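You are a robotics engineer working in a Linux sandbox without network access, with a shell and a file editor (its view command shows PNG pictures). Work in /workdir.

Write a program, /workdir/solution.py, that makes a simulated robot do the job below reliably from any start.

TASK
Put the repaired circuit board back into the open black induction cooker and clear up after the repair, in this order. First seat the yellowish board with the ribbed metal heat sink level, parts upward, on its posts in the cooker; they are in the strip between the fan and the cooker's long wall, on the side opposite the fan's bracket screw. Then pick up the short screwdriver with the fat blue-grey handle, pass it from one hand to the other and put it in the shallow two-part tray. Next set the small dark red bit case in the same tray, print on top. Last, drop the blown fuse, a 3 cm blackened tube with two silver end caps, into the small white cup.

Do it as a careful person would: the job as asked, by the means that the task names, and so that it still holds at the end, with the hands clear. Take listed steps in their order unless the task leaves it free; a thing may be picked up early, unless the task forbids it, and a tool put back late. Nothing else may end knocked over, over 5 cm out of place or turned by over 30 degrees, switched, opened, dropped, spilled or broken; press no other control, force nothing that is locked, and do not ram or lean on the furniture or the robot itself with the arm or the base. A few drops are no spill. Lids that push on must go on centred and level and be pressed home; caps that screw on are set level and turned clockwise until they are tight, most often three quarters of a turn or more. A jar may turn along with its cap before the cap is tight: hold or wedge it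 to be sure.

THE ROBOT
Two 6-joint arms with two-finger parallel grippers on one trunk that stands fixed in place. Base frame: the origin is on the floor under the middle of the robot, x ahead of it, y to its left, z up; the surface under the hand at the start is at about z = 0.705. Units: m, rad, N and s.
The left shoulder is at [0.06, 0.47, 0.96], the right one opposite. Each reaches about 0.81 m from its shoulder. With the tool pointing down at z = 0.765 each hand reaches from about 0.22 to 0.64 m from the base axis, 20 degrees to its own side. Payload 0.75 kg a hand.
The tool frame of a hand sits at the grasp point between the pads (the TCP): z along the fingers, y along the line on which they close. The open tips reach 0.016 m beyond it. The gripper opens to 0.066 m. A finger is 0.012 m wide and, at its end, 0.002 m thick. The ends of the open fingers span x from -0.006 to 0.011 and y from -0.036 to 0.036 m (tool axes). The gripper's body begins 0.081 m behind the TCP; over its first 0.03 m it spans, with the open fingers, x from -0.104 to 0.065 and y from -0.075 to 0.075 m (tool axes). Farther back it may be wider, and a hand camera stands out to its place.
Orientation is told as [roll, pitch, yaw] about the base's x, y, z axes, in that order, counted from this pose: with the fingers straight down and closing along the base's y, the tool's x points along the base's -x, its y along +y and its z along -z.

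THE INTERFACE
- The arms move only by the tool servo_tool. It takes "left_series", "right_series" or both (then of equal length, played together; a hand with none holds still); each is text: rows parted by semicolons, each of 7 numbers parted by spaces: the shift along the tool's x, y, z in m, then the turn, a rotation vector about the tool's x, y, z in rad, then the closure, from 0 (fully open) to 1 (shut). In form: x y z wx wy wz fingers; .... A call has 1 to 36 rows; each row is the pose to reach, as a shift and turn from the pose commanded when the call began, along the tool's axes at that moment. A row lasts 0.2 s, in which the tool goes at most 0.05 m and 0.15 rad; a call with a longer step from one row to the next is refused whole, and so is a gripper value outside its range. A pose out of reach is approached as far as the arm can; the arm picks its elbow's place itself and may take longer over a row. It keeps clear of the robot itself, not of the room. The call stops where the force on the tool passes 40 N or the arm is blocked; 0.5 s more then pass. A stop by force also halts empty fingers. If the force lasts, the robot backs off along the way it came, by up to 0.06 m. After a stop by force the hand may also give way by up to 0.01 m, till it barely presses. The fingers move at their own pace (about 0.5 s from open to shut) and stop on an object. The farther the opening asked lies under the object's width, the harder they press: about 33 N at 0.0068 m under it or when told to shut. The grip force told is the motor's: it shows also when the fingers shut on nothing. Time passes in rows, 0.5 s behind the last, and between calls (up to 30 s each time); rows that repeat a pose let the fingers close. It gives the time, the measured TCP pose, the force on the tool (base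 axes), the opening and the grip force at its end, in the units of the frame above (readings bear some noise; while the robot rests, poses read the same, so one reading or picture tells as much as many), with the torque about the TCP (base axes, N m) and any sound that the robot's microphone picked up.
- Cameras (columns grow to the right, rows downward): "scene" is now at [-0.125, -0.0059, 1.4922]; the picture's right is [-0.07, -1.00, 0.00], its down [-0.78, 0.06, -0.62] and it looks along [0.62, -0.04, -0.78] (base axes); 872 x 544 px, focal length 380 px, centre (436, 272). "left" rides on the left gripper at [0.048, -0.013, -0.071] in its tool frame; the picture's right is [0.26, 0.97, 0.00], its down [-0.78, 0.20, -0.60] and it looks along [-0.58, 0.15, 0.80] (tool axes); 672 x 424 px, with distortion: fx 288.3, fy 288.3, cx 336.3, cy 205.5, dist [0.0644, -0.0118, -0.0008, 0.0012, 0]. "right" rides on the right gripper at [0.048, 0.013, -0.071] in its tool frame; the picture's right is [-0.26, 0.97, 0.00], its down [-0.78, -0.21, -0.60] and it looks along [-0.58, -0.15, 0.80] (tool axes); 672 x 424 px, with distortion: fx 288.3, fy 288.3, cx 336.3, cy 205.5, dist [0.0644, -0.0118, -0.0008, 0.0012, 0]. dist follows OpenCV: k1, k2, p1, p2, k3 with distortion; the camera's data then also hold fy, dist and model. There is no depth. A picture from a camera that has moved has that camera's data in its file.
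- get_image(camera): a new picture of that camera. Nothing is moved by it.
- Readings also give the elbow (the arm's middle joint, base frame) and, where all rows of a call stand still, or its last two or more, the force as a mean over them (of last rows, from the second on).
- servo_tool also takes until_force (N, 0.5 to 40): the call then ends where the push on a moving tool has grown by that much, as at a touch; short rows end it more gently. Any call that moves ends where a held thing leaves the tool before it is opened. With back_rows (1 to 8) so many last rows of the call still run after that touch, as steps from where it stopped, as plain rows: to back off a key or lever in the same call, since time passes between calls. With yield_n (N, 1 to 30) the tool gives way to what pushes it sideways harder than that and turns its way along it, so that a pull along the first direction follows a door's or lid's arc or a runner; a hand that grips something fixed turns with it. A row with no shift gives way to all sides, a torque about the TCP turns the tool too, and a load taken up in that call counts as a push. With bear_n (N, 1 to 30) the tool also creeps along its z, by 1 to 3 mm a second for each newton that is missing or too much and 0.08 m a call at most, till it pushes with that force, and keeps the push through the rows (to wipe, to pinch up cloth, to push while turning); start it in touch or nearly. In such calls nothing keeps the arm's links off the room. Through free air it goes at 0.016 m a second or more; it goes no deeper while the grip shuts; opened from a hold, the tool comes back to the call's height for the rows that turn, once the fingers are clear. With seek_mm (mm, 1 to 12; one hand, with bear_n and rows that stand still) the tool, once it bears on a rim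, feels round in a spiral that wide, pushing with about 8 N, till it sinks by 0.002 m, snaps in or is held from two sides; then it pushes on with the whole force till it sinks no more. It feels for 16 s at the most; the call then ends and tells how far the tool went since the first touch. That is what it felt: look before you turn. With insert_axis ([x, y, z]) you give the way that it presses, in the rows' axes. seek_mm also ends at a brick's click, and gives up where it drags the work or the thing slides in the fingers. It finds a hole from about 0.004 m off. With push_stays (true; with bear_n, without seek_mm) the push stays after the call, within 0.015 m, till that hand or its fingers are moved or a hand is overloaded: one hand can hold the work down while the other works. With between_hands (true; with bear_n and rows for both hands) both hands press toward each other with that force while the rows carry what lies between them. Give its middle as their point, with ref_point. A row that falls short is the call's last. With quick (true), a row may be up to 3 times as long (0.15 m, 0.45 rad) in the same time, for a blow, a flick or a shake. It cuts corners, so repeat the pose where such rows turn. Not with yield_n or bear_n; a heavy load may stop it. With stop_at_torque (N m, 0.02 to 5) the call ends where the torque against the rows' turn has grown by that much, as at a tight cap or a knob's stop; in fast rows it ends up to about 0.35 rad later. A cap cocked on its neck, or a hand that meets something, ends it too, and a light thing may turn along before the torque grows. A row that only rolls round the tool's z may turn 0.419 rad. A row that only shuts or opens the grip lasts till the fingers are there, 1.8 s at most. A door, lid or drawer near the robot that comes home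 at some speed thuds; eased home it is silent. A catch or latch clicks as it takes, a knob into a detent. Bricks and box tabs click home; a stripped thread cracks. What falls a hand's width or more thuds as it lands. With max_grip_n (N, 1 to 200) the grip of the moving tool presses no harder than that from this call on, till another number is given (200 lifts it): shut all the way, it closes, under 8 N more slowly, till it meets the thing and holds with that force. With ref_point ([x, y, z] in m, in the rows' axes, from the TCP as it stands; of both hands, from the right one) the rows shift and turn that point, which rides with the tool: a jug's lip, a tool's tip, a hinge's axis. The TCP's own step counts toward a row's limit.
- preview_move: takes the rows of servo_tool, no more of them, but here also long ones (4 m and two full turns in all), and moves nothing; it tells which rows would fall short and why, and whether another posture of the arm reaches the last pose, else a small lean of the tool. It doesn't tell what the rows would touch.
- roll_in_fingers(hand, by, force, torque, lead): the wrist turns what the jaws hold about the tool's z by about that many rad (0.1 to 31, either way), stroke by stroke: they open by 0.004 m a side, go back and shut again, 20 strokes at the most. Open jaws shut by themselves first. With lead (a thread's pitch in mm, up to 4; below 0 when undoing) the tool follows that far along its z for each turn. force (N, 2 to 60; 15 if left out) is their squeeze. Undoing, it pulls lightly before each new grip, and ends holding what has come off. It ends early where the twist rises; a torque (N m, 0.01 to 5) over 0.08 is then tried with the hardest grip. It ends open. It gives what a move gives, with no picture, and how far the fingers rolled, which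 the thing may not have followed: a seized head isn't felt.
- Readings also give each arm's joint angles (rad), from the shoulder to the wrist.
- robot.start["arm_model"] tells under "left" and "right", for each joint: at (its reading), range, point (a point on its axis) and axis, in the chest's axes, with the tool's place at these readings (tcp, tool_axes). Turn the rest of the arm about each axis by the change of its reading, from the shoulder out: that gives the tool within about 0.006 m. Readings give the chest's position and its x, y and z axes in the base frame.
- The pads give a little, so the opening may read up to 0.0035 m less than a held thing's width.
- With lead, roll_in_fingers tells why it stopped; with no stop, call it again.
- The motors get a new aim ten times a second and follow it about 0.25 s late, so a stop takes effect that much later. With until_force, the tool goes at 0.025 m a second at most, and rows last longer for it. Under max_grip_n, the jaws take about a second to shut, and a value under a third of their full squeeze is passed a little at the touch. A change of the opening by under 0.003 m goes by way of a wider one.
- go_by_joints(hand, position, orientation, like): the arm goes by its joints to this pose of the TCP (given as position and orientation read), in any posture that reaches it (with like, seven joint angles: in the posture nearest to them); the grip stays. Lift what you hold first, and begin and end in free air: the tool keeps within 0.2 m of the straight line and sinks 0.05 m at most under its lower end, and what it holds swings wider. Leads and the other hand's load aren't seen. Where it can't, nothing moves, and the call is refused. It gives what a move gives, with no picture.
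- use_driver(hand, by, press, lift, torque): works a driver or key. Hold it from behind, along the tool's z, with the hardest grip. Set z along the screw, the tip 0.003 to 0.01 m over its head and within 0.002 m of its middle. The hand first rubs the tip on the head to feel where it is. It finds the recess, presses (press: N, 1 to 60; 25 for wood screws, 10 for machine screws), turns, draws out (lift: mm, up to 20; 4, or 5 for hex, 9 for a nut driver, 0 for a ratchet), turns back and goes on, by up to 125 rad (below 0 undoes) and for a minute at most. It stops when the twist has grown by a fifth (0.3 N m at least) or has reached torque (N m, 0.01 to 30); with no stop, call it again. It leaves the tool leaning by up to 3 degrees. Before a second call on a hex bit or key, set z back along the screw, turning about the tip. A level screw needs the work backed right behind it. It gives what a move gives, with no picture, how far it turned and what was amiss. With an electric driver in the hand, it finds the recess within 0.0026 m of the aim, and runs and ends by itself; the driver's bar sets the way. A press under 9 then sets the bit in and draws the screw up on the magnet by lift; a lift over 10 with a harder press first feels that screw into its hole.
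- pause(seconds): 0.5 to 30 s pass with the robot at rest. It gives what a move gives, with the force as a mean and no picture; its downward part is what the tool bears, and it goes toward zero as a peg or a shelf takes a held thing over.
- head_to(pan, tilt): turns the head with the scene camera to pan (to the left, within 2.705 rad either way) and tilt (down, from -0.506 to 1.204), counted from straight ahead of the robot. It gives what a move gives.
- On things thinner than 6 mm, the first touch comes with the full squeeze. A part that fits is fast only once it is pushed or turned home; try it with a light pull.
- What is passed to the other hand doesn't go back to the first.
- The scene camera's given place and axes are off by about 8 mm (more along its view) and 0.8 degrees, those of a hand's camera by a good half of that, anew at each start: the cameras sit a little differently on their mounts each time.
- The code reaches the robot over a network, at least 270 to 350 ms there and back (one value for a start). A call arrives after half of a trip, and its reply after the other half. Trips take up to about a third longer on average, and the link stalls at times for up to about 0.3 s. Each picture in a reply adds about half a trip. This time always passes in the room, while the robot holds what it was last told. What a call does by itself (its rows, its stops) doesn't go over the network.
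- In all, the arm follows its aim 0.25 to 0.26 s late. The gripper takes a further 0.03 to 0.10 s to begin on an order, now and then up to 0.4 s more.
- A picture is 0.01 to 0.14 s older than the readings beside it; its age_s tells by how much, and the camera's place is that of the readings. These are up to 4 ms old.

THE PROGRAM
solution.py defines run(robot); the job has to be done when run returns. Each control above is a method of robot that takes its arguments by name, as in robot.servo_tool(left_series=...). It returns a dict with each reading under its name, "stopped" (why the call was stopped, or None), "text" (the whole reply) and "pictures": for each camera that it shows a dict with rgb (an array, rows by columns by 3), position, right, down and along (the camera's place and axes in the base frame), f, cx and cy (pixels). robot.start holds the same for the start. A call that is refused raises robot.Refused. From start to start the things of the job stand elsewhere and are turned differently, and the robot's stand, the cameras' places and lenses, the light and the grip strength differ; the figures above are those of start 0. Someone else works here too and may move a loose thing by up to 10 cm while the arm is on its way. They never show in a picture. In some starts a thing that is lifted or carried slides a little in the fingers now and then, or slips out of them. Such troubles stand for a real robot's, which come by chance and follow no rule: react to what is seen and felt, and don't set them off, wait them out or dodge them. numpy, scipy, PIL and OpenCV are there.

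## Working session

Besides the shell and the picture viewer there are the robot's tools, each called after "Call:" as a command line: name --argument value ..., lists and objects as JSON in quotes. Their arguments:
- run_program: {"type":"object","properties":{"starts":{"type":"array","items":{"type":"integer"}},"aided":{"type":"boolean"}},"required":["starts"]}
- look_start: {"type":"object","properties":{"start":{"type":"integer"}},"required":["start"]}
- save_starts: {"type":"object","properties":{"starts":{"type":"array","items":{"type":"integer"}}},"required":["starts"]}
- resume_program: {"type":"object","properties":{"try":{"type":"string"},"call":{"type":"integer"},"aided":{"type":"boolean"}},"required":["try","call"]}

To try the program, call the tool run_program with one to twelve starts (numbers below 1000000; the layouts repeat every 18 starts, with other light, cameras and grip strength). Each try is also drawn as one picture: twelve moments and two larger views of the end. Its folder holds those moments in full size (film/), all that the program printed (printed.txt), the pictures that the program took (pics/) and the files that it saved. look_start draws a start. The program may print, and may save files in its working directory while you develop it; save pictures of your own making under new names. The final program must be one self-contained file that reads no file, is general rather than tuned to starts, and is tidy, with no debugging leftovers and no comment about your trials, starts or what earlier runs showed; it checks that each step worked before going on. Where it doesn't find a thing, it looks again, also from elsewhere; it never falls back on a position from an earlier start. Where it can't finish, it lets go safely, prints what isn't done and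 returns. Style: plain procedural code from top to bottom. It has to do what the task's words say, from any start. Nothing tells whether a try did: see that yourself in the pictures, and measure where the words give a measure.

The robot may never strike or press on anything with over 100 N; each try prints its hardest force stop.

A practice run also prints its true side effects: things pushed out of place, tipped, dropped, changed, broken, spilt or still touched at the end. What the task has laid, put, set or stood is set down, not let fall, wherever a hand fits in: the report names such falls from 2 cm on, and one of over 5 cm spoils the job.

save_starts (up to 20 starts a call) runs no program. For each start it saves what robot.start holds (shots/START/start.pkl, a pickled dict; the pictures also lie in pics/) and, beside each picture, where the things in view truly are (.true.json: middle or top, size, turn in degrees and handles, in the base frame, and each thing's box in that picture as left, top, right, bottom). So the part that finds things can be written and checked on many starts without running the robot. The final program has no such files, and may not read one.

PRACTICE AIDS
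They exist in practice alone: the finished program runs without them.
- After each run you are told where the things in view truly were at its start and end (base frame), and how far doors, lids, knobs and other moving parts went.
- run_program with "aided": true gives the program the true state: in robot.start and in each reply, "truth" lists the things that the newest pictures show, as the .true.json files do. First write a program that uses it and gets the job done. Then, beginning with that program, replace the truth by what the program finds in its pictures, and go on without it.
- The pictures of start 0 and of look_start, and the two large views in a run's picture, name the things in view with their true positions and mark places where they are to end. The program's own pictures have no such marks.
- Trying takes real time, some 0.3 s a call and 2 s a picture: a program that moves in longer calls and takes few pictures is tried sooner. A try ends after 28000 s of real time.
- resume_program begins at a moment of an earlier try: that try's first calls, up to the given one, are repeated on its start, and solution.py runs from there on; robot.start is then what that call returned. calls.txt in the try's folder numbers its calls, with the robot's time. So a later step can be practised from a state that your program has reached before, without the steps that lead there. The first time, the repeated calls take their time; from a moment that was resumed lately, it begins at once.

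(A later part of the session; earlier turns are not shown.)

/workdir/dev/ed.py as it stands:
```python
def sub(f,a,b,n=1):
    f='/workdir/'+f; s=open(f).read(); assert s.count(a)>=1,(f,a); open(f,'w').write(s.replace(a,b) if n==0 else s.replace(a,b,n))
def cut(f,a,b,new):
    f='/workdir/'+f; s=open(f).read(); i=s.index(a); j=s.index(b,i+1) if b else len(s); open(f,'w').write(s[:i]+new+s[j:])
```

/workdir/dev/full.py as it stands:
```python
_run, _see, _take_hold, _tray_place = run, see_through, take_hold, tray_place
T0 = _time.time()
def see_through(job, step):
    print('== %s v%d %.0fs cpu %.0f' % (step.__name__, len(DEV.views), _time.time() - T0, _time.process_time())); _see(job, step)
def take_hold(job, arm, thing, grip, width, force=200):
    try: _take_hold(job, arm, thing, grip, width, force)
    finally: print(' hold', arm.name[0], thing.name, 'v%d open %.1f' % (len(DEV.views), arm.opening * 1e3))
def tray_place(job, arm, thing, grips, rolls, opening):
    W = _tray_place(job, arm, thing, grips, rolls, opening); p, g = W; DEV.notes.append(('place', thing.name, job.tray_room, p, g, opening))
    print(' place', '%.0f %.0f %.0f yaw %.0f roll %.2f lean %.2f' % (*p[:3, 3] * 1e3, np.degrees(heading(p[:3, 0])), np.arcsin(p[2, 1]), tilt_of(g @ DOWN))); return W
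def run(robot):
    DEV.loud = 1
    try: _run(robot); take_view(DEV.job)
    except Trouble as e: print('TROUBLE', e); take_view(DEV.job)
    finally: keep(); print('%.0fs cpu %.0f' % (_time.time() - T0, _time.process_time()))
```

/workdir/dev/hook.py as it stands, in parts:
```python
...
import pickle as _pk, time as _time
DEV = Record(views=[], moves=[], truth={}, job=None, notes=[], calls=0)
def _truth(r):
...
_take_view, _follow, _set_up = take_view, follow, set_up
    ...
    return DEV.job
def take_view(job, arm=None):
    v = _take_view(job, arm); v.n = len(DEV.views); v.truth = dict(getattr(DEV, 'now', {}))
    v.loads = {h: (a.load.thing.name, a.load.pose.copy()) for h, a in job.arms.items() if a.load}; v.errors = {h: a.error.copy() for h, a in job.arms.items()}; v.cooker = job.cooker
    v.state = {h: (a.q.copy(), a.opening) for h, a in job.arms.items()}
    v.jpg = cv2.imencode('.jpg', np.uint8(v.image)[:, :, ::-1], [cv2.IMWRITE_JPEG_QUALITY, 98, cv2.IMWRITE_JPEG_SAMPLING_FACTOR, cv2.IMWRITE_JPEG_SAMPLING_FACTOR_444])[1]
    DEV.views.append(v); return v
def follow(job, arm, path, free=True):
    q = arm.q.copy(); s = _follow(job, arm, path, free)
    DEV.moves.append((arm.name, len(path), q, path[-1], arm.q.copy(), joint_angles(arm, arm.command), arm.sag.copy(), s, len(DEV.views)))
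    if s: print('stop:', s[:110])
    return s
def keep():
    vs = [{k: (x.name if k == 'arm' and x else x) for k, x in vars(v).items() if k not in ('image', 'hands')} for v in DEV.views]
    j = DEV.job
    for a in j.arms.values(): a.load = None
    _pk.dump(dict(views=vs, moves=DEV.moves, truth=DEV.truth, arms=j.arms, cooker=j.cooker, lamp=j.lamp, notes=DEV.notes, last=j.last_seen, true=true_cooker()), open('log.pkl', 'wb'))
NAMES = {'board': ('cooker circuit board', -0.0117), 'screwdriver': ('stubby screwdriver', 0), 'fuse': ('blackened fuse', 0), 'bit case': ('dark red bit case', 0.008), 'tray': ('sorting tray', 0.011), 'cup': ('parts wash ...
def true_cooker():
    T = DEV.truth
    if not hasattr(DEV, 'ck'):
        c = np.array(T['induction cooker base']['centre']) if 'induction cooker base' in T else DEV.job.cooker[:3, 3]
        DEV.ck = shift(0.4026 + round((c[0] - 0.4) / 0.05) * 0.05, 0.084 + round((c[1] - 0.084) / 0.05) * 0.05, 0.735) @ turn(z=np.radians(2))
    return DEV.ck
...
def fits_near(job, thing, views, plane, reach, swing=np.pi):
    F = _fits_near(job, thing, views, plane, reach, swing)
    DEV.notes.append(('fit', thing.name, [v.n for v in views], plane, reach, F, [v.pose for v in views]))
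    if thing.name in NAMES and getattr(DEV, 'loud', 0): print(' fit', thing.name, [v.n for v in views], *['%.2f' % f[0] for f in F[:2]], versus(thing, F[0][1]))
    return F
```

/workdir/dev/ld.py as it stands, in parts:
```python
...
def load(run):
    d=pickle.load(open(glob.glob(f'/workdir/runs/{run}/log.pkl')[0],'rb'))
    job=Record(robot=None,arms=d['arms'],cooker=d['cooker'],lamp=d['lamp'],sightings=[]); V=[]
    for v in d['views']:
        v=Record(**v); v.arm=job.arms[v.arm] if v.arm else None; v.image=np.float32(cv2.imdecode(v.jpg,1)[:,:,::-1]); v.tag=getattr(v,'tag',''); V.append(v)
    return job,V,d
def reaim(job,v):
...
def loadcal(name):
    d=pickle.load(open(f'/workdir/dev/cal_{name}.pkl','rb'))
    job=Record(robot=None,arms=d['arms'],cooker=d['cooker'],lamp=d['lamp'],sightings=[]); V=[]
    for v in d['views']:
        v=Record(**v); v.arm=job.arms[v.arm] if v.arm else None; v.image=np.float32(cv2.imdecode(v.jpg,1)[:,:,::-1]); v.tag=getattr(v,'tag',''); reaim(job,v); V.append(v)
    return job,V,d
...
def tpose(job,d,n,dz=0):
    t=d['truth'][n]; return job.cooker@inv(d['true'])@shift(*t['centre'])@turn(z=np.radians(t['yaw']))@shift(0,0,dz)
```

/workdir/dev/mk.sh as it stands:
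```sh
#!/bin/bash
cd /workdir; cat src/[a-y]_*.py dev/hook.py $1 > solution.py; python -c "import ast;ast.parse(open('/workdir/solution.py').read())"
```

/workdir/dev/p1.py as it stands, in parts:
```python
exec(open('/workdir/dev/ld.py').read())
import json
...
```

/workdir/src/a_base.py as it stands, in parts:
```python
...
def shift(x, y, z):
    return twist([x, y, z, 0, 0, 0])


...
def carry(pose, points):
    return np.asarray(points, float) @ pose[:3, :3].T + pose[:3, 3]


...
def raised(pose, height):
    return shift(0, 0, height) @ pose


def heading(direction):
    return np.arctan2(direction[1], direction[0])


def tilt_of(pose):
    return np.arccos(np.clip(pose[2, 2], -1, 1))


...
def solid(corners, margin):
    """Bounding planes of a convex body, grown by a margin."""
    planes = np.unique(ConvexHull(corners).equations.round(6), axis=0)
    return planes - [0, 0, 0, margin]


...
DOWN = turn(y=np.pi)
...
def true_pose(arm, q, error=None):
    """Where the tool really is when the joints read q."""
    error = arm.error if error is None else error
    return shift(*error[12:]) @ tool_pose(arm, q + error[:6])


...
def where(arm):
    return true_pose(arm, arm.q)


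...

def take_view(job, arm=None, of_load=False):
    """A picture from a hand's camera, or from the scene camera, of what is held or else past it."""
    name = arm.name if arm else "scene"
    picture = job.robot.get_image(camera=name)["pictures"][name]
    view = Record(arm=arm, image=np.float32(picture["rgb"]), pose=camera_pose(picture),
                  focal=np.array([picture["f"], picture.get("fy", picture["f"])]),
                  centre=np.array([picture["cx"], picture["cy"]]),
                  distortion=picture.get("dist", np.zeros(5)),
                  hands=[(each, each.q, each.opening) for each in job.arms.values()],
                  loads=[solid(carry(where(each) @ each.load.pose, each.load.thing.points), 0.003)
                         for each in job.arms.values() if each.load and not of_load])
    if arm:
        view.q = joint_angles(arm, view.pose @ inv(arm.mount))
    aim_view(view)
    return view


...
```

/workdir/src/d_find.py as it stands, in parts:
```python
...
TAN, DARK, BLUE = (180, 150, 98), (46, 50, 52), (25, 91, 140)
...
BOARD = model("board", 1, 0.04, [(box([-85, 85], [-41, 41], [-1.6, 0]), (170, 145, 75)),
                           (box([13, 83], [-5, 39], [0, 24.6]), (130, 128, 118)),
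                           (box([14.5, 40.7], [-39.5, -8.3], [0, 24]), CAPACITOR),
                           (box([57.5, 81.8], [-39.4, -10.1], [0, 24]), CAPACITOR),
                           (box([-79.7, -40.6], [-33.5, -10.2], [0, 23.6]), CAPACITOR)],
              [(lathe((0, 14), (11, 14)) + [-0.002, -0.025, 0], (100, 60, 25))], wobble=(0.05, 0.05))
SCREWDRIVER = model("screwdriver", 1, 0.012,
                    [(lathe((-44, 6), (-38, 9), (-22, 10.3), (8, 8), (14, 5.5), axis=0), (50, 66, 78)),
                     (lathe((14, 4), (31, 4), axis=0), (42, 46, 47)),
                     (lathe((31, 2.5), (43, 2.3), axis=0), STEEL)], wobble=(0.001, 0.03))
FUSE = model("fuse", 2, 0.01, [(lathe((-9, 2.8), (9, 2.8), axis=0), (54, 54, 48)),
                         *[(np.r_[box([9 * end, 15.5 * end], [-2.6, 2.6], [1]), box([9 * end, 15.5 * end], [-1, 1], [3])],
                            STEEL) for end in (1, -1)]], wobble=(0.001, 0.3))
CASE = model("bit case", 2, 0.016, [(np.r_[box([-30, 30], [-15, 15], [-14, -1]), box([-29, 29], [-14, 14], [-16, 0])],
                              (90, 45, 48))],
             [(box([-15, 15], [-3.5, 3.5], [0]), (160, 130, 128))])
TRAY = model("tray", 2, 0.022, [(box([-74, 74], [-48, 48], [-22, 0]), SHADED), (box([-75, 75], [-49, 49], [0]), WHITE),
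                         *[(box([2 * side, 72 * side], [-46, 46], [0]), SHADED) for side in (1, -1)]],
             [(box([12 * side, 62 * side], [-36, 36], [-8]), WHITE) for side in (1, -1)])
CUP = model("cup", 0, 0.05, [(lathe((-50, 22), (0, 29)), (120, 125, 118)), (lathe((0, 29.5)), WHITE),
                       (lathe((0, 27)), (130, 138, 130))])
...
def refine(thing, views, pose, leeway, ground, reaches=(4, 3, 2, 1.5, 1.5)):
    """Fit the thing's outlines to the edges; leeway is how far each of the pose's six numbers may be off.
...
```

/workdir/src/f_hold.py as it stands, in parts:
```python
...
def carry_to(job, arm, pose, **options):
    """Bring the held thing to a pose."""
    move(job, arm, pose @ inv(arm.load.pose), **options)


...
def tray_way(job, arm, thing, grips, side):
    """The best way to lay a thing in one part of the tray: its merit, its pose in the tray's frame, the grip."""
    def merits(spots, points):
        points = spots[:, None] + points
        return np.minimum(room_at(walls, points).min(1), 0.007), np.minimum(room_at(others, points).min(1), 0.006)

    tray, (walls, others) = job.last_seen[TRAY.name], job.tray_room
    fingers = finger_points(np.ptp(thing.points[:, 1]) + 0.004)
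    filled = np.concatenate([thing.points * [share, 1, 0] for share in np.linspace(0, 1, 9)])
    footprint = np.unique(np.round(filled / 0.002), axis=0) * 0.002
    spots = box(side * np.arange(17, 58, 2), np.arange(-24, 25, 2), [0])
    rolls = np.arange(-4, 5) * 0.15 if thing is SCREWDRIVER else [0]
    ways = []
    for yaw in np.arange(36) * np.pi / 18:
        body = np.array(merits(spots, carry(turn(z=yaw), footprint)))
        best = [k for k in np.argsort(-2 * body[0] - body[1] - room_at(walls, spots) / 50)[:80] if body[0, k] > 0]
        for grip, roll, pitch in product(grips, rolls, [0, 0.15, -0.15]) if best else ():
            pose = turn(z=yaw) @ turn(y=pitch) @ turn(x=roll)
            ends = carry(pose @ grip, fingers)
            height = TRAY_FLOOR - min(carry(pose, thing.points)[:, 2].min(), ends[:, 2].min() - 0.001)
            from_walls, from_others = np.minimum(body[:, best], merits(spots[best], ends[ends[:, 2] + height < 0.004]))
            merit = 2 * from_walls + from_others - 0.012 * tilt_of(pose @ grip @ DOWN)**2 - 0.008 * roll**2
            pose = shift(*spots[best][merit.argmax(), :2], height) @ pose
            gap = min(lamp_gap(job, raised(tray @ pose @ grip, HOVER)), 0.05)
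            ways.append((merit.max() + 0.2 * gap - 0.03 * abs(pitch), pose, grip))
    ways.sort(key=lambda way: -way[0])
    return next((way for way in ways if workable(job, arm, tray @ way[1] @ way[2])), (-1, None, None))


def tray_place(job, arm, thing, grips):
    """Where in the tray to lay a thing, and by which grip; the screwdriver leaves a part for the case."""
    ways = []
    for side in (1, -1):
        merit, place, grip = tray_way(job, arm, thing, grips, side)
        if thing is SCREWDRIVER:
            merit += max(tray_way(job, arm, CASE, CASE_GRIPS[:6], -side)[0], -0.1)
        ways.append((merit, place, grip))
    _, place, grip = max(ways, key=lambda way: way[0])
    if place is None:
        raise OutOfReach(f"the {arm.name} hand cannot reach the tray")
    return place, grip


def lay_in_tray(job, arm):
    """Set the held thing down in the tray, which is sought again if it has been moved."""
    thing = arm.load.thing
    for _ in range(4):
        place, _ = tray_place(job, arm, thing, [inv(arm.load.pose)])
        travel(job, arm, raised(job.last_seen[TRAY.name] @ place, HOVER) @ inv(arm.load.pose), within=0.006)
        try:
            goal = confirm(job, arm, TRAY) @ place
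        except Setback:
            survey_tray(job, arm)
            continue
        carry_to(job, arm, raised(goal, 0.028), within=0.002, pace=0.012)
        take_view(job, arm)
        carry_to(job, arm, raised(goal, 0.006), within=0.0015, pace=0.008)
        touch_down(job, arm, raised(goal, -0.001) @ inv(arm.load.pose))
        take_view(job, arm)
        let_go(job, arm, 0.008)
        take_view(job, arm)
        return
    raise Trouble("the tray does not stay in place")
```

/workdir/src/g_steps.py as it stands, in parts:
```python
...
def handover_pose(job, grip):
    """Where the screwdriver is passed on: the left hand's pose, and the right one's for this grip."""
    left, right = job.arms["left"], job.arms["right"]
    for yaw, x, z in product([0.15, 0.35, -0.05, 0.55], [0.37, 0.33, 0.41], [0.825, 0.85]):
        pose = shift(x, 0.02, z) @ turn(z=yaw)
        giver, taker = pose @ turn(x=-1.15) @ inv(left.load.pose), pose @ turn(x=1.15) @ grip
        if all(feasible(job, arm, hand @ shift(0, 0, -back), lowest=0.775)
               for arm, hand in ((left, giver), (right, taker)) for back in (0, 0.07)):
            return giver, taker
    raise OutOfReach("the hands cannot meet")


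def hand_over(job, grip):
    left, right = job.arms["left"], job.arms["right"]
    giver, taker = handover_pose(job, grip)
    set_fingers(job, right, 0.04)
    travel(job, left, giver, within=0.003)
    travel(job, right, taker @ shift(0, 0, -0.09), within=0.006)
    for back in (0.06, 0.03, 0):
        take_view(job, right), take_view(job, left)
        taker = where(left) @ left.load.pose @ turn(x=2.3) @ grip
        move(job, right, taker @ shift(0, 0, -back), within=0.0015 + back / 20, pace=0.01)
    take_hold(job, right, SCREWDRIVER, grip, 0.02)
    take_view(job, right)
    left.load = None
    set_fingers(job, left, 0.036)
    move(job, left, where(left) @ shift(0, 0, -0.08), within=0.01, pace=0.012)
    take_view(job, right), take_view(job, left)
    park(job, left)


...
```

```bash
cd /workdir; python - <<'E'
exec(open('/workdir/dev/ed.py').read())
sub('src/f_hold.py','HOVER)), 0.05)','HOVER)), 0.045)')
sub('src/f_hold.py','0.2 * gap','0.06 * gap')
sub('src/f_hold.py','''        take_view(job, arm)
        carry_to(job, arm, raised(goal, 0.006)''','''        take_view(job, arm, True)
        carry_to(job, arm, raised(goal, 0.006)''')
sub('src/g_steps.py','take_view(job, right), take_view(job, left)\n        taker','take_view(job, right, True), take_view(job, left, True)\n        taker')
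sub('src/g_steps.py','for back in (0.06, 0.03, 0):','for back in (0.04, 0):')
sub('src/g_steps.py','''    take_view(job, right), take_view(job, left)
    park''','''    take_view(job, right, True)
    park''')
sub('src/g_steps.py','''    take_view(job, right)
    left.load''','''    left.load''')
sub('dev/hook.py',"def take_view(job, arm=None):\n    v = _take_view(job, arm);","def take_view(job, arm=None, of_load=False):\n    v = _take_view(job, arm, of_load); v.load_solids = v.loads; v.t = DEV.t;")
sub('dev/hook.py',"v.loads = {h:","v.held = {h:")
sub('dev/hook.py',"    DEV.views.append(v); return v","    DEV.views.append(v); watch(job, v); return v")
sub('dev/hook.py',"notes=[], calls=0)","""notes=[], calls=0, reads=[], t=0, was={}, inhand={})
_print, _out = print, open('dev.txt', 'w')
def print(*a): _print(*a, file=_out, flush=True)
_take_reading = take_reading
def take_reading(job, r):
    _take_reading(job, r); DEV.t = r['time']
    DEV.reads.append((r['time'], len(DEV.views), {h: (a.q.copy(), r[h + '_ft_force'], r[h + '_wrist_torque'], r[h + '_opening'], r[h + '_grasp_force']) for h, a in job.arms.items()}, r['stopped']))
    for line in r['text'].split('\\n'):
        if any(w in line.lower() for w in ('sound', 'heard', 'thud', 'click')): print('  SOUND t%.0f' % DEV.t, line[:120])
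def watch(job, v):
    held = {NAMES[n][0]: h for h, (n, p) in v.held.items()}
    for n, t in v.truth.items():
        c = np.array(t['centre']); w = DEV.was.get(n)
        if n in held:
            a = job.arms[held[n]]; P = job.cooker @ inv(true_cooker()) @ shift(*c); name = a.load.thing.name
            mine = where(a) @ a.load.pose @ shift(0, 0, -NAMES[name][1])
            print('  held', held[n][0], name, 'v%d' % v.n, 'true-mine (tool) %.1f %.1f %.1f' % tuple((P - mine)[:3, 3] @ where(a)[:3, :3] * 1e3), 'yaw %.0f/%.0f tilt %.0f/%.0f' % (t['yaw'], np.degrees(heading(mine[:3, 0])), t['tilt'], np.degrees(tilt_of(mine))))
            DEV.was[n] = None; continue
        if w is not None and (norm(c - w[0]) > 0.0035 or abs((t.get('yaw', 0) - w[1] + 180) % 360 - 180) > 6) and 'lead' not in n and 'cord' not in n:
            print('  MOVED', n, 'v%d-%d' % (w[2], v.n), (c - w[0]).round(3), 'yaw %.0f' % (t.get('yaw', 0) - w[1]), 'tilt', t.get('tilt'))
        DEV.was[n] = (c, t.get('yaw', 0), v.n)""")
sub('dev/hook.py',"if s: print('stop:', s[:110])","if s: print('stop: v%d' % len(DEV.views), s[:110], arm.q.round(2))")
sub('dev/hook.py',"moves=DEV.moves,","moves=DEV.moves, reads=DEV.reads,")
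cut('dev/hook.py',"def tray_place(job","def run(robot)","""def tray_place(job, arm, thing, grips):
    W = _tray_place(job, arm, thing, grips); p, g = W; DEV.notes.append(('place', thing.name, job.tray_room, p, g))
    print(' place', '%.0f %.0f %.0f yaw %.0f roll %.2f pitch %.2f lean %.2f' % (*p[:3, 3] * 1e3, np.degrees(heading(p[:3, 0])), np.arcsin(p[2, 1]), np.arcsin(p[2, 0]), tilt_of(g @ DOWN))); return W
""")
sub('dev/hook.py',"except Trouble as e: print('TROUBLE', e);","except Trouble as e: print('TROUBLE', e); _print('TROUBLE', e);")
sub('dev/ld.py',"v.tag=getattr(v,'tag',''); V.append(v)","v.tag=getattr(v,'tag',''); V.append(v)\n        if isinstance(getattr(v,'loads',{}),dict): v.held=getattr(v,'loads',{}); v.loads=[]")
sub('dev/ld.py',"v.tag=getattr(v,'tag',''); reaim","v.tag=getattr(v,'tag',''); v.loads=[]; reaim")
E
cat > dev/t20.py <<'E'
exec(open('/workdir/dev/ld.py').read())
TH={t.name:t for t in (BOARD,SCREWDRIVER,FUSE,CASE,TRAY,CUP)}
for r in ('010_start0','010_start8'):
    job,V,d=load(r); job.last_seen={}
    for k in (42,43,55):
        v=V[k]; T=tpose(job,d,'sorting tray',0.011); o=[]
        for mask in (0,1):
            if mask: v.blockers=v.blockers+[solid(carry(true_pose(job.arms[h],v.state[h][0],v.errors[h])@p,TH[n].points),0.003) for h,(n,p) in v.held.items()]
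            s,P=fits_near(job,TRAY,[v],T,0.008,0.2)[0]; o+=['%.2f e%.2f'%(s,refine(TRAY,[v],P,np.array([.003,.003,.002,.005,.005,.05]),TAN)[0]),(P-T)[:3,3]*1e3]
        o+=['off:']+['%.2f'%fits_near(job,TRAY,[v],shift(*dd)@T,0.008,0.2)[0][0] for dd in([.03,0,0],[0,.03,0],[0,-.07,0],[-.02,.02,0],[0,.075,0])]
        print(r,k,*o)
E
timeout 400 python dev/t20.py; dev/mk.sh dev/full.py
```

```text
Traceback (most recent call last):
  File "<stdin>", line 40, in <module>
  File "<string>", line 4, in cut
ValueError: substring not found
Traceback (most recent call last):
  File "/workdir/dev/t20.py", line 8, in <module>
    if mask: v.blockers=v.blockers+[solid(carry(true_pose(job.arms[h],v.state[h][0],v.errors[h])@p,TH[n].points),0.003) for h,(n,p) in v.held.items()]
                                                                                                                                       ^^^^^^
AttributeError: 'types.SimpleNamespace' object has no attribute 'held'
```

```bash
cd /workdir; grep -n "def tray_place" -A3 dev/hook.py | cut -c1-200; grep -n "def run" -A6 dev/hook.py | cut -c1-200; grep -n "held\|loads" dev/ld.py dev/hook.py | cut -c1-160; grep -n "0.06 \* gap" src/f_hold.py; grep -n "take_view" src/g_steps.py
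```

```text
dev/hook.py:15:    held = {NAMES[n][0]: h for h, (n, p) in v.held.items()}
dev/hook.py:18:        if n in held:
dev/hook.py:19:            a = job.arms[held[n]]; P = job.cooker @ inv(true_cooker()) @ shift(*c); name = a.load.thing.name
dev/hook.py:21:            print('  held', held[n][0], name, 'v%d' % v.n, 'true-mine (tool) %.1f %.1f %.1f' % tuple((P - mine)[:3, 3] @ where(a)[:3, :3] * 1e3),
dev/hook.py:38:    v = _take_view(job, arm, of_load); v.load_solids = v.loads; v.t = DEV.t; v.n = len(DEV.views); v.truth = dict(getattr(DEV, 'now', {}))
dev/hook.py:39:    v.held = {h: (a.load.thing.name, a.load.pose.copy()) for h, a in job.arms.items() if a.load}; v.errors = {h: a.error.copy() for h, a in job.a
130:            ways.append((merit.max() + 0.06 * gap - 0.03 * abs(pitch), pose, grip))
25:    score, pose = judge(BOARD, [take_view(job, arm, of_load=True)], where(arm) @ arm.load.pose, [0.003] * 3 + [0.05] * 3, DARK)
68:        take_view(job, right, True), take_view(job, left, True)
75:    take_view(job, right, True)
88:    take_view(job, left)
91:    take_view(job, left)
107:    take_view(job, arm)
142:    take_view(job, arm)
144:    take_view(job, arm)
150:    take_view(job, arm)
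152:    take_view(job, arm)
```

```bash
cd /workdir; wc dev/hook.py dev/full.py; tail -n +44 dev/hook.py | cut -c1-150; echo ----; cat dev/full.py | cut -c1-150
```

```text
  72  672 5143 dev/hook.py
  15  132 1067 dev/full.py
  87  804 6210 total
    q = arm.q.copy(); s = _follow(job, arm, path, free)
    DEV.moves.append((arm.name, len(path), q, path[-1], arm.q.copy(), joint_angles(arm, arm.command), arm.sag.copy(), s, len(DEV.views)))
    if s: print('stop: v%d' % len(DEV.views), s[:110], arm.q.round(2))
    return s
def keep():
    vs = [{k: (x.name if k == 'arm' and x else x) for k, x in vars(v).items() if k not in ('image', 'hands')} for v in DEV.views]
    j = DEV.job
    for a in j.arms.values(): a.load = None
    _pk.dump(dict(views=vs, moves=DEV.moves, reads=DEV.reads, truth=DEV.truth, arms=j.arms, cooker=j.cooker, lamp=j.lamp, notes=DEV.notes, last=j.last
NAMES = {'board': ('cooker circuit board', -0.0117), 'screwdriver': ('stubby screwdriver', 0), 'fuse': ('blackened fuse', 0), 'bit case': ('dark red b
def true_cooker():
    T = DEV.truth
    if not hasattr(DEV, 'ck'):
        c = np.array(T['induction cooker base']['centre']) if 'induction cooker base' in T else DEV.job.cooker[:3, 3]
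        DEV.ck = shift(0.4026 + round((c[0] - 0.4) / 0.05) * 0.05, 0.084 + round((c[1] - 0.084) / 0.05) * 0.05, 0.735) @ turn(z=np.radians(2))
    return DEV.ck
def versus(thing, pose):
    n, dz = NAMES[thing.name]; t = getattr(DEV, 'now', {}).get(n)
    if not t or pose is None: return '[?]'
    P = DEV.job.cooker @ inv(true_cooker()) @ shift(*t['centre']) @ turn(z=np.radians(t['yaw'])) @ shift(0, 0, dz)
    s = 360 / thing.symmetry if thing.symmetry else 1e-9
    return '[%.1f %.1f %.1f %.0f t%d]' % (*((pose - P)[:3, 3] * 1e3), (np.degrees(heading(pose[:3, 0]) - heading(P[:3, 0])) + s / 2) % s - s / 2, t['t
def mm(six): return '(%.1f %.1f %.1f|%.1f %.1f %.1f)' % (*(six[:3] * 1e3), *np.degrees(six[3:]))
_fits_near = fits_near
def fits_near(job, thing, views, plane, reach, swing=np.pi):
    F = _fits_near(job, thing, views, plane, reach, swing)
    DEV.notes.append(('fit', thing.name, [v.n for v in views], plane, reach, F, [v.pose for v in views]))
    if thing.name in NAMES and getattr(DEV, 'loud', 0): print(' fit', thing.name, [v.n for v in views], *['%.2f' % f[0] for f in F[:2]], versus(thing,
    return F
----
_run, _see, _take_hold, _tray_place = run, see_through, take_hold, tray_place
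T0 = _time.time()
def see_through(job, step):
    print('== %s v%d %.0fs cpu %.0f' % (step.__name__, len(DEV.views), _time.time() - T0, _time.process_time())); _see(job, step)
def take_hold(job, arm, thing, grip, width, force=200):
    try: _take_hold(job, arm, thing, grip, width, force)
    finally: print(' hold', arm.name[0], thing.name, 'v%d open %.1f' % (len(DEV.views), arm.opening * 1e3))
def tray_place(job, arm, thing, grips, rolls, opening):
    W = _tray_place(job, arm, thing, grips, rolls, opening); p, g = W; DEV.notes.append(('place', thing.name, job.tray_room, p, g, opening))
    print(' place', '%.0f %.0f %.0f yaw %.0f roll %.2f lean %.2f' % (*p[:3, 3] * 1e3, np.degrees(heading(p[:3, 0])), np.arcsin(p[2, 1]), tilt_of(g @ D
def run(robot):
    DEV.loud = 1
    try: _run(robot); take_view(DEV.job)
    except Trouble as e: print('TROUBLE', e); take_view(DEV.job)
    finally: keep(); print('%.0fs cpu %.0f' % (_time.time() - T0, _time.process_time()))
```

```bash
cd /workdir; python - <<'E'
exec(open('/workdir/dev/ed.py').read())
cut('dev/full.py',"def tray_place(job","def run(robot)","""def tray_place(job, arm, thing, grips):
    W = _tray_place(job, arm, thing, grips); p, g = W; DEV.notes.append(('place', thing.name, job.tray_room, p, g))
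    print(' place', '%.0f %.0f %.0f yaw %.0f roll %.2f pitch %.2f lean %.2f' % (*p[:3, 3] * 1e3, np.degrees(heading(p[:3, 0])), np.arcsin(p[2, 1]), np.arcsin(p[2, 0]), tilt_of(g @ DOWN))); return W
""")
sub('dev/full.py',"except Trouble as e: print('TROUBLE', e);","except Trouble as e: print('TROUBLE', e); _print('TROUBLE', e);")
sub('dev/ld.py',"v.tag=getattr(v,'tag',''); V.append(v)","v.tag=getattr(v,'tag',''); V.append(v)\n        if isinstance(getattr(v,'loads',{}),dict): v.held=getattr(v,'loads',{}); v.loads=[]")
sub('dev/ld.py',"v.tag=getattr(v,'tag',''); reaim","v.tag=getattr(v,'tag',''); v.loads=[]; reaim")
E
timeout 400 python dev/t20.py; dev/mk.sh dev/full.py
```

```text
010_start0 42 0.37 e0.46 [-4.24  2.46  0.52] 0.42 e0.49 [-4.24  2.43  0.49] off: 0.14 0.32 0.18 0.40 0.10
010_start0 43 0.41 e0.55 [-4.53  2.89  1.17] 0.42 e0.53 [-4.38  2.7   0.56] off: 0.11 0.33 0.18 0.42 0.17
010_start0 55 0.24 e0.35 [-3.89 -0.18  0.05] 0.41 e0.53 [-3.24 -0.13 -0.1 ] off: 0.23 0.15 0.07 0.24 0.12
010_start8 42 0.42 e0.50 [-3.38  0.37 -0.37] 0.44 e0.50 [-3.38  0.37 -0.37] off: 0.12 0.20 0.11 0.44 0.14
010_start8 43 0.41 e0.52 [-3.48  0.37 -0.5 ] 0.42 e0.52 [-3.48  0.37 -0.5 ] off: 0.11 0.26 0.07 0.42 0.20
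010_start8 55 0.17 e0.22 [-3.99  1.05  0.53] 0.35 e0.42 [-3.66  0.25 -1.12] off: 0.16 0.09 0.10 0.33 0.04
```

Call:
run_program --starts '[108,112,114,116,119,125]' --aided true

```text
start 108: the program crashed; ended at 13 s after 7 calls; force stops 0; side effects: none; picture: runs/011_start108/film.png
truly, at the start (base frame, m): cooker circuit board middle [0.446, -0.029, 0.756], turned -116.0 degrees; cooker's board posts top [0.491, 0.015, 0.715], turned -88.0 degrees; stubby screwdriver middle [0.372, 0.218, 0.717], turned -90.0 degrees; sorting tray middle [0.45, -0.23, 0.716], turned -90.0 degrees; dark red bit case middle [0.349, -0.221, 0.713], turned -18.0 degrees; blackened fuse middle [0.38, 0.139, 0.716], turned -90.0 degrees; parts washing cup middle [0.59, 0.19, 0.73], turned -90.0 degrees; lamp shade middle [0.605, -0.242, 1.047], turned to -0.0 degrees (shut -25.0, open 25.0); red-tipped tester probe middle [0.338, -0.123, 0.716], turned 3.0 degrees; black-tipped tester probe middle [0.336, -0.11, 0.716], turned 3.0 degrees; flat steel bar middle [0.312, -0.122, 0.708], turned -178.0 degrees; red tester lead middle [0.426, -0.312, 0.732]; black tester lead middle [0.411, -0.323, 0.732]; cooker fan rotor middle [0.381, 0.016, 0.718], turned to -0.0 degrees (shut 0.0, open 360.0); fan motor middle [0.289, -0.32, 0.726], turned -70.0 degrees; round steel tube middle [0.443, -0.344, 0.716], turned -2.0 degrees
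truly, at the end (base frame, m): cooker circuit board middle [0.446, -0.029, 0.756], turned -116.0 degrees; cooker's board posts top [0.491, 0.015, 0.715], turned -88.0 degrees; stubby screwdriver middle [0.372, 0.218, 0.717], turned -90.0 degrees; sorting tray middle [0.45, -0.23, 0.716], turned -90.0 degrees; dark red bit case middle [0.349, -0.221, 0.713], turned -18.0 degrees; blackened fuse middle [0.38, 0.139, 0.716], turned -90.0 degrees; parts washing cup middle [0.59, 0.19, 0.73], turned -90.0 degrees; cooker mains cord middle [0.292, 0.37, 0.752]; stiff wire offcut middle [0.316, 0.375, 0.755], turned -5.0 degrees; stiff wire offcut middle [0.329, 0.379, 0.757], turned 53.0 degrees; stiff wire offcut middle [0.307, 0.398, 0.753], turned -9.0 degrees; stiff wire offcut middle [0.311, 0.393, 0.747], turned 128.0 degrees; turntable motor middle [0.326, 0.415, 0.757], turned -81.0 degrees; relay middle [0.312, 0.365, 0.74], turned -103.0 degrees; bridge rectifier middle [0.281, 0.389, 0.734], turned -119.0 degrees; capacitor middle [0.282, 0.411, 0.738], turned -38.0 degrees
truly, parts that move: lamp shade turns from -25 (shut) to 25 (open) degrees: -0 at the start, -0 to -0 on the way, -0 at the end; cooker fan rotor turns from 0 (shut) to 360 (open) degrees: -0 at the start, -0 to -0 on the way, -0 at the end
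Traceback (most recent call last):
  File "solution.py", line 1321, in run
    try: _run(robot); take_view(DEV.job)
         ~~~~^^^^^^^
  File "solution.py", line 1232, in run
    get_bearings(job)
    ~~~~~~~~~~~~^^^^^
  File "solution.py", line 797, in get_bearings
    job.scene = take_view(job)
                ~~~~~~~~~^^^^^
  File "solution.py", line 1278, in take_view
    DEV.views.append(v); watch(job, v); return v
                         ~~~~~^^^^^^^^
  File "solution.py", line 1253, in watch
    c = np.array(t['centre']); w = DEV.was.get(n)
                 ~^^^^^^^^^^
KeyError: 'centre'

During handling of the above exception, another exception occurred:

Traceback (most recent call last):
  File "solution.py", line 1323, in run
    finally: keep(); print('%.0fs cpu %.0f' % (_time.time() - T0, _time.process_time()))
             ~~~~^^
  File "solution.py", line 1288, in keep
    _pk.dump(dict(views=vs, moves=DEV.moves, reads=DEV.reads, truth=DEV.truth, arms=j.arms, cooker=j.cooker, lamp=j.lamp, notes=DEV.notes, last=j.last_seen, true=true_cooker()), open('log.pkl', 'wb'))
                                                                                                                                                                  ~~~~~~~~~~~^^
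  File "solution.py", line 1293, in true_cooker
    c = np.array(T['induction cooker base']['centre']) if 'induction cooker base' in T else DEV.job.cooker[:3, 3]
                                                                                            ~~~~~~~~~~~~~~^^^^^^^
TypeError: 'NoneType' object is not subscriptable

start 112: the program crashed; ended at 30 s after 15 calls; force stops 0; side effects: none; picture: runs/011_start112/film.png
truly, at the start (base frame, m): cooker circuit board middle [0.496, -0.029, 0.756], turned -116.0 degrees; stubby screwdriver middle [0.421, 0.218, 0.717], turned -90.0 degrees; sorting tray middle [0.606, -0.195, 0.716], turned -3.0 degrees; dark red bit case middle [0.452, -0.253, 0.713], turned 25.0 degrees; blackened fuse middle [0.43, 0.139, 0.716], turned -90.0 degrees; parts washing cup middle [0.64, 0.19, 0.73], turned -90.0 degrees; fan bracket screw middle [0.367, 0.023, 0.729], turned -88.0 degrees; induction cooker base middle [0.448, 0.084, 0.725], turned -88.0 degrees; cooker fan rotor middle [0.431, 0.016, 0.718], turned to -0.0 degrees (shut 0.0, open 360.0); red-tipped tester probe middle [0.388, -0.123, 0.716], turned 3.0 degrees; black-tipped tester probe middle [0.386, -0.11, 0.716], turned 3.0 degrees; red meter probe middle [0.369, 0.305, 0.71], turned 176.0 degrees; digital multimeter dial middle [0.503, 0.317, 0.743], turned to -0.0 degrees (shut 0.0, open 135.0); flat steel bar middle [0.362, -0.122, 0.708], turned -178.0 degrees; black meter probe middle [0.374, 0.314, 0.71], turned 174.0 degrees; stiff wire offcut middle [0.366, 0.375, 0.755], turned -5.0 degrees
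truly, at the end (base frame, m): cooker circuit board middle [0.496, -0.029, 0.756], turned -116.0 degrees; cooker's board posts top [0.541, 0.015, 0.715], turned -88.0 degrees; stubby screwdriver middle [0.421, 0.218, 0.717], turned -90.0 degrees; sorting tray middle [0.606, -0.195, 0.716], turned -3.0 degrees; dark red bit case middle [0.452, -0.253, 0.713], turned 25.0 degrees; blackened fuse middle [0.43, 0.139, 0.716], turned -90.0 degrees; parts washing cup middle [0.64, 0.19, 0.73], turned -90.0 degrees; stiff wire offcut middle [0.366, 0.375, 0.755], turned -5.0 degrees; cooker mains cord middle [0.342, 0.37, 0.752]; stiff wire offcut middle [0.379, 0.379, 0.757], turned 53.0 degrees; stiff wire offcut middle [0.357, 0.399, 0.753], turned -9.0 degrees; stiff wire offcut middle [0.361, 0.393, 0.747], turned 128.0 degrees; relay middle [0.362, 0.365, 0.74], turned -103.0 degrees; turntable motor middle [0.376, 0.415, 0.757], turned -81.0 degrees; capacitor middle [0.392, 0.365, 0.737], turned 105.0 degrees; bridge rectifier middle [0.33, 0.389, 0.734], turned -119.0 degrees
truly, parts that move: cooker fan rotor turns from 0 (shut) to 360 (open) degrees: -0 at the start, -0 to -0 on the way, -0 at the end; digital multimeter dial turns from 0 (shut) to 135 (open) degrees: -0 at the start, -0 to -0 on the way, -0 at the end
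Traceback (most recent call last):
  File "solution.py", line 1321, in run
    try: _run(robot); take_view(DEV.job)
         ~~~~^^^^^^^
  File "solution.py", line 1232, in run
    get_bearings(job)
    ~~~~~~~~~~~~^^^^^
  File "solution.py", line 809, in get_bearings
    views.append(take_view(job, arm))
                 ~~~~~~~~~^^^^^^^^^^
  File "solution.py", line 1278, in take_view
    DEV.views.append(v); watch(job, v); return v
                         ~~~~~^^^^^^^^
  File "solution.py", line 1253, in watch
    c = np.array(t['centre']); w = DEV.was.get(n)
                 ~^^^^^^^^^^
KeyError: 'centre'

start 114: the program crashed; ended at 29 s after 15 calls; force stops 0; side effects: none; picture: runs/011_start114/film.png
truly, at the start (base frame, m): cooker circuit board middle [0.546, -0.079, 0.756], turned -116.0 degrees; stubby screwdriver middle [0.472, 0.168, 0.717], turned -90.0 degrees; sorting tray middle [0.55, -0.28, 0.716], turned -90.0 degrees; dark red bit case middle [0.432, -0.235, 0.713], turned 64.0 degrees; blackened fuse middle [0.48, 0.089, 0.716], turned -90.0 degrees; parts washing cup middle [0.69, 0.14, 0.73], turned -90.0 degrees; fan bracket screw middle [0.417, -0.027, 0.729], turned -88.0 degrees; induction cooker base middle [0.498, 0.033, 0.725], turned -88.0 degrees; red meter probe middle [0.419, 0.255, 0.71], turned 176.0 degrees; black meter probe middle [0.424, 0.263, 0.71], turned 174.0 degrees; cooker mains cord middle [0.392, 0.32, 0.752]; stiff wire offcut middle [0.416, 0.325, 0.755], turned -5.0 degrees; cooker fan rotor middle [0.481, -0.034, 0.718], turned to -0.0 degrees (shut 0.0, open 360.0); relay middle [0.412, 0.315, 0.74], turned -103.0 degrees; stiff wire offcut middle [0.429, 0.329, 0.757], turned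 53.0 degrees; capacitor middle [0.442, 0.315, 0.737], turned 105.0 degrees
truly, at the end (base frame, m): cooker circuit board middle [0.546, -0.079, 0.756], turned -116.0 degrees; cooker's board posts top [0.591, -0.035, 0.715], turned -88.0 degrees; stubby screwdriver middle [0.472, 0.168, 0.717], turned -90.0 degrees; sorting tray middle [0.55, -0.28, 0.716], turned -90.0 degrees; dark red bit case middle [0.432, -0.235, 0.713], turned 64.0 degrees; blackened fuse middle [0.48, 0.089, 0.716], turned -90.0 degrees; parts washing cup middle [0.69, 0.14, 0.73], turned -90.0 degrees; stiff wire offcut middle [0.416, 0.325, 0.755], turned -5.0 degrees; stiff wire offcut middle [0.429, 0.329, 0.757], turned 53.0 degrees; cooker mains cord middle [0.392, 0.32, 0.752]; stiff wire offcut middle [0.407, 0.348, 0.753], turned -9.0 degrees; stiff wire offcut middle [0.411, 0.343, 0.747], turned 128.0 degrees; turntable motor middle [0.426, 0.365, 0.757], turned -81.0 degrees; relay middle [0.412, 0.315, 0.74], turned -103.0 degrees; capacitor middle [0.442, 0.315, 0.737], turned 105.0 degrees; bridge rectifier middle [0.381, 0.339, 0.734], turned -119.0 degrees
truly, parts that move: cooker fan rotor turns from 0 (shut) to 360 (open) degrees: -0 at the start, -0 to -0 on the way, -0 at the end; lamp shade turns from -25 (shut) to 25 (open) degrees: -0 at the start, -0 to -0 on the way, -0 at the end; digital multimeter dial turns from 0 (shut) to 135 (open) degrees: -0 at the start, -0 to -0 on the way, -0 at the end
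Traceback (most recent call last):
  File "solution.py", line 1321, in run
    try: _run(robot); take_view(DEV.job)
         ~~~~^^^^^^^
  File "solution.py", line 1232, in run
    get_bearings(job)
    ~~~~~~~~~~~~^^^^^
  File "solution.py", line 809, in get_bearings
    views.append(take_view(job, arm))
                 ~~~~~~~~~^^^^^^^^^^
  File "solution.py", line 1278, in take_view
    DEV.views.append(v); watch(job, v); return v
                         ~~~~~^^^^^^^^
  File "solution.py", line 1253, in watch
    c = np.array(t['centre']); w = DEV.was.get(n)
                 ~^^^^^^^^^^
KeyError: 'centre'

start 116: the program crashed; ended at 12 s after 7 calls; force stops 0; side effects: none; picture: runs/011_start116/film.png
truly, at the start (base frame, m): cooker circuit board middle [0.546, 0.021, 0.756], turned -116.0 degrees; cooker's board posts top [0.591, 0.065, 0.715], turned -88.0 degrees; stubby screwdriver middle [0.472, 0.268, 0.717], turned -90.0 degrees; sorting tray middle [0.573, -0.144, 0.716], turned 88.0 degrees; dark red bit case middle [0.428, -0.133, 0.713], turned 18.0 degrees; blackened fuse middle [0.48, 0.189, 0.716], turned -90.0 degrees; parts washing cup middle [0.69, 0.24, 0.73], turned -90.0 degrees; stiff wire offcut middle [0.416, 0.425, 0.755], turned -5.0 degrees; cooker mains cord middle [0.392, 0.42, 0.752]; stiff wire offcut middle [0.429, 0.429, 0.757], turned 53.0 degrees; digital multimeter dial middle [0.553, 0.367, 0.743], turned to -0.0 degrees (shut 0.0, open 135.0); red meter probe middle [0.419, 0.355, 0.71], turned 176.0 degrees; relay middle [0.412, 0.415, 0.74], turned -103.0 degrees; capacitor middle [0.442, 0.415, 0.737], turned 105.0 degrees; black meter probe middle [0.424, 0.363, 0.71], turned 174.0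 degrees; red meter lead middle [0.539, 0.432, 0.77]
truly, at the end (base frame, m): cooker circuit board middle [0.546, 0.021, 0.756], turned -116.0 degrees; cooker's board posts top [0.591, 0.065, 0.715], turned -88.0 degrees; stubby screwdriver middle [0.472, 0.268, 0.717], turned -90.0 degrees; sorting tray middle [0.573, -0.144, 0.716], turned 88.0 degrees; dark red bit case middle [0.428, -0.133, 0.713], turned 18.0 degrees; blackened fuse middle [0.48, 0.189, 0.716], turned -90.0 degrees; parts washing cup middle [0.69, 0.24, 0.73], turned -90.0 degrees; cooker mains cord middle [0.392, 0.42, 0.752]; stiff wire offcut middle [0.416, 0.425, 0.755], turned -5.0 degrees; bridge rectifier middle [0.381, 0.439, 0.734], turned -119.0 degrees; stiff wire offcut middle [0.407, 0.448, 0.753], turned -9.0 degrees; relay middle [0.412, 0.415, 0.74], turned -103.0 degrees; stiff wire offcut middle [0.411, 0.443, 0.747], turned 128.0 degrees; capacitor middle [0.382, 0.461, 0.738], turned -38.0 degrees; stiff wire offcut middle [0.429, 0.429, 0.757], turned 53.0 degrees; fan motor middle [0.389, -0.27, 0.726], turned -70.0 degrees
truly, parts that move: digital multimeter dial turns from 0 (shut) to 135 (open) degrees: -0 at the start, -0 to -0 on the way, -0 at the end
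Traceback (most recent call last):
  File "solution.py", line 1321, in run
    try: _run(robot); take_view(DEV.job)
         ~~~~^^^^^^^
  File "solution.py", line 1232, in run
    get_bearings(job)
    ~~~~~~~~~~~~^^^^^
  File "solution.py", line 797, in get_bearings
    job.scene = take_view(job)
                ~~~~~~~~~^^^^^
  File "solution.py", line 1278, in take_view
    DEV.views.append(v); watch(job, v); return v
                         ~~~~~^^^^^^^^
  File "solution.py", line 1253, in watch
    c = np.array(t['centre']); w = DEV.was.get(n)
                 ~^^^^^^^^^^
KeyError: 'centre'

During handling of the above exception, another exception occurred:

Traceback (most recent call last):
  File "solution.py", line 1323, in run
    finally: keep(); print('%.0fs cpu %.0f' % (_time.time() - T0, _time.process_time()))
             ~~~~^^
  File "solution.py", line 1288, in keep
    _pk.dump(dict(views=vs, moves=DEV.moves, reads=DEV.reads, truth=DEV.truth, arms=j.arms, cooker=j.cooker, lamp=j.lamp, notes=DEV.notes, last=j.last_seen, true=true_cooker()), open('log.pkl', 'wb'))
                                                                                                                                                                  ~~~~~~~~~~~^^
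  File "solution.py", line 1293, in true_cooker
    c = np.array(T['induction cooker base']['centre']) if 'induction cooker base' in T else DEV.job.cooker[:3, 3]
                                                                                            ~~~~~~~~~~~~~~^^^^^^^
TypeError: 'NoneType' object is not subscriptable

start 119: the program crashed; ended at 13 s after 7 calls; force stops 0; side effects: none; picture: runs/011_start119/film.png
truly, at the start (base frame, m): cooker circuit board middle [0.496, -0.079, 0.756], turned -116.0 degrees; cooker's board posts top [0.541, -0.035, 0.715], turned -88.0 degrees; stubby screwdriver middle [0.422, 0.168, 0.717], turned -90.0 degrees; sorting tray middle [0.513, -0.287, 0.716], turned -6.0 degrees; dark red bit case middle [0.347, -0.247, 0.713], turned 56.0 degrees; blackened fuse middle [0.43, 0.089, 0.716], turned -90.0 degrees; parts washing cup middle [0.642, 0.121, 0.73], turned 172.0 degrees; lamp shade middle [0.655, -0.292, 1.047], turned to -0.0 degrees (shut -25.0, open 25.0); fan bracket screw middle [0.367, -0.027, 0.729], turned -88.0 degrees; induction cooker base middle [0.448, 0.034, 0.725], turned -88.0 degrees; cooker fan rotor middle [0.431, -0.034, 0.718], turned to -0.0 degrees (shut 0.0, open 360.0); red meter probe middle [0.369, 0.255, 0.71], turned 176.0 degrees; black meter probe middle [0.374, 0.263, 0.71], turned 174.0 degrees; cooker mains cord middle [0.342, 0.32, 0.752]; red tester lead middle [0.477, -0.362, 0.733]; stiff wire offcut middle [0.366, 0.325, 0.755], turned -5.0 degrees
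truly, at the end (base frame, m): cooker circuit board middle [0.496, -0.079, 0.756], turned -116.0 degrees; stubby screwdriver middle [0.422, 0.168, 0.717], turned -90.0 degrees; sorting tray middle [0.513, -0.287, 0.716], turned -6.0 degrees; dark red bit case middle [0.347, -0.247, 0.713], turned 56.0 degrees; blackened fuse middle [0.43, 0.089, 0.716], turned -90.0 degrees; parts washing cup middle [0.642, 0.121, 0.73], turned 172.0 degrees; cooker mains cord middle [0.342, 0.32, 0.752]; stiff wire offcut middle [0.357, 0.348, 0.753], turned -9.0 degrees; stiff wire offcut middle [0.366, 0.325, 0.755], turned -5.0 degrees; capacitor middle [0.332, 0.361, 0.738], turned -38.0 degrees; stiff wire offcut middle [0.361, 0.343, 0.747], turned 128.0 degrees; bridge rectifier middle [0.331, 0.339, 0.734], turned -119.0 degrees; turntable motor middle [0.376, 0.365, 0.757], turned -81.0 degrees; stiff wire offcut middle [0.379, 0.329, 0.757], turned 53.0 degrees; ceramic terminal middle [0.35, 0.373, 0.737], turned 143.0 degrees; relay middle [0.362, 0.315, 0.74], turned -103.0 degrees
truly, parts that move: lamp shade turns from -25 (shut) to 25 (open) degrees: -0 at the start, -0 to -0 on the way, -0 at the end; cooker fan rotor turns from 0 (shut) to 360 (open) degrees: -0 at the start, -0 to -0 on the way, -0 at the end
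Traceback (most recent call last):
  File "solution.py", line 1321, in run
    try: _run(robot); take_view(DEV.job)
         ~~~~^^^^^^^
  File "solution.py", line 1232, in run
    get_bearings(job)
    ~~~~~~~~~~~~^^^^^
  File "solution.py", line 797, in get_bearings
    job.scene = take_view(job)
                ~~~~~~~~~^^^^^
  File "solution.py", line 1278, in take_view
    DEV.views.append(v); watch(job, v); return v
                         ~~~~~^^^^^^^^
  File "solution.py", line 1253, in watch
    c = np.array(t['centre']); w = DEV.was.get(n)
                 ~^^^^^^^^^^
KeyError: 'centre'

start 125: the program crashed; ended at 22 s after 11 calls; force stops 0; side effects: none; picture: runs/011_start125/film.png
truly, at the start (base frame, m): cooker circuit board middle [0.496, 0.021, 0.756], turned -116.0 degrees; cooker's board posts top [0.541, 0.065, 0.715], turned -88.0 degrees; stubby screwdriver middle [0.421, 0.268, 0.717], turned -90.0 degrees; sorting tray middle [0.561, -0.162, 0.716], turned -102.0 degrees; dark red bit case middle [0.458, -0.132, 0.713], turned -101.0 degrees; blackened fuse middle [0.43, 0.189, 0.716], turned -90.0 degrees; parts washing cup middle [0.64, 0.24, 0.73], turned -90.0 degrees; digital multimeter dial middle [0.503, 0.367, 0.743], turned to -0.0 degrees (shut 0.0, open 135.0); induction cooker base middle [0.448, 0.134, 0.725], turned -88.0 degrees; red meter lead middle [0.489, 0.432, 0.77]; digital multimeter middle [0.519, 0.383, 0.743], turned 6.0 degrees; stiff wire offcut middle [0.366, 0.425, 0.755], turned -5.0 degrees; red meter probe middle [0.369, 0.355, 0.71], turned 176.0 degrees; fan bracket screw middle [0.367, 0.073, 0.729], turned -88.0 degrees; stiff wire offcut middle [0.379, 0.429, 0.757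], turned 53.0 degrees; black meter probe middle [0.374, 0.364, 0.71], turned 174.0 degrees
truly, at the end (base frame, m): cooker circuit board middle [0.496, 0.021, 0.756], turned -116.0 degrees; cooker's board posts top [0.541, 0.065, 0.715], turned -88.0 degrees; stubby screwdriver middle [0.421, 0.268, 0.717], turned -90.0 degrees; sorting tray middle [0.561, -0.162, 0.716], turned -102.0 degrees; dark red bit case middle [0.458, -0.132, 0.713], turned -101.0 degrees; blackened fuse middle [0.43, 0.189, 0.716], turned -90.0 degrees; fan bracket screw middle [0.367, 0.073, 0.729], turned -88.0 degrees; cooker fan rotor middle [0.431, 0.066, 0.718], turned to -0.0 degrees (shut 0.0, open 360.0); induction cooker base middle [0.448, 0.134, 0.725], turned -88.0 degrees; black-tipped tester probe middle [0.386, -0.06, 0.716], turned 3.0 degrees; red-tipped tester probe middle [0.388, -0.073, 0.716], turned 3.0 degrees; flat steel bar middle [0.362, -0.072, 0.708], turned -178.0 degrees; fan motor middle [0.339, -0.269, 0.726], turned -70.0 degrees; torch switch middle [0.637, 0.004, 0.733], slid to 0.0 (shut 0.0, open 0.005); orange torch middle [0.643, 0.01, 0.719], turned -136.0 degrees; white rag middle [0.657, 0.121, 0.711]
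truly, parts that move: digital multimeter dial turns from 0 (shut) to 135 (open) degrees: -0 at the start, -0 to -0 on the way, -0 at the end; cooker fan rotor turns from 0 (shut) to 360 (open) degrees: -0 at the start, -0 to -0 on the way, -0 at the end; torch switch slides from 0 (shut) to 5 (open) mm: 0 at the start, 0 to 0 on the way, 0 at the end
Traceback (most recent call last):
  File "solution.py", line 1321, in run
    try: _run(robot); take_view(DEV.job)
         ~~~~^^^^^^^
  File "solution.py", line 1232, in run
    get_bearings(job)
    ~~~~~~~~~~~~^^^^^
  File "solution.py", line 809, in get_bearings
    views.append(take_view(job, arm))
                 ~~~~~~~~~^^^^^^^^^^
  File "solution.py", line 1278, in take_view
    DEV.views.append(v); watch(job, v); return v
                         ~~~~~^^^^^^^^
  File "solution.py", line 1253, in watch
    c = np.array(t['centre']); w = DEV.was.get(n)
                 ~^^^^^^^^^^
KeyError: 'centre'
```

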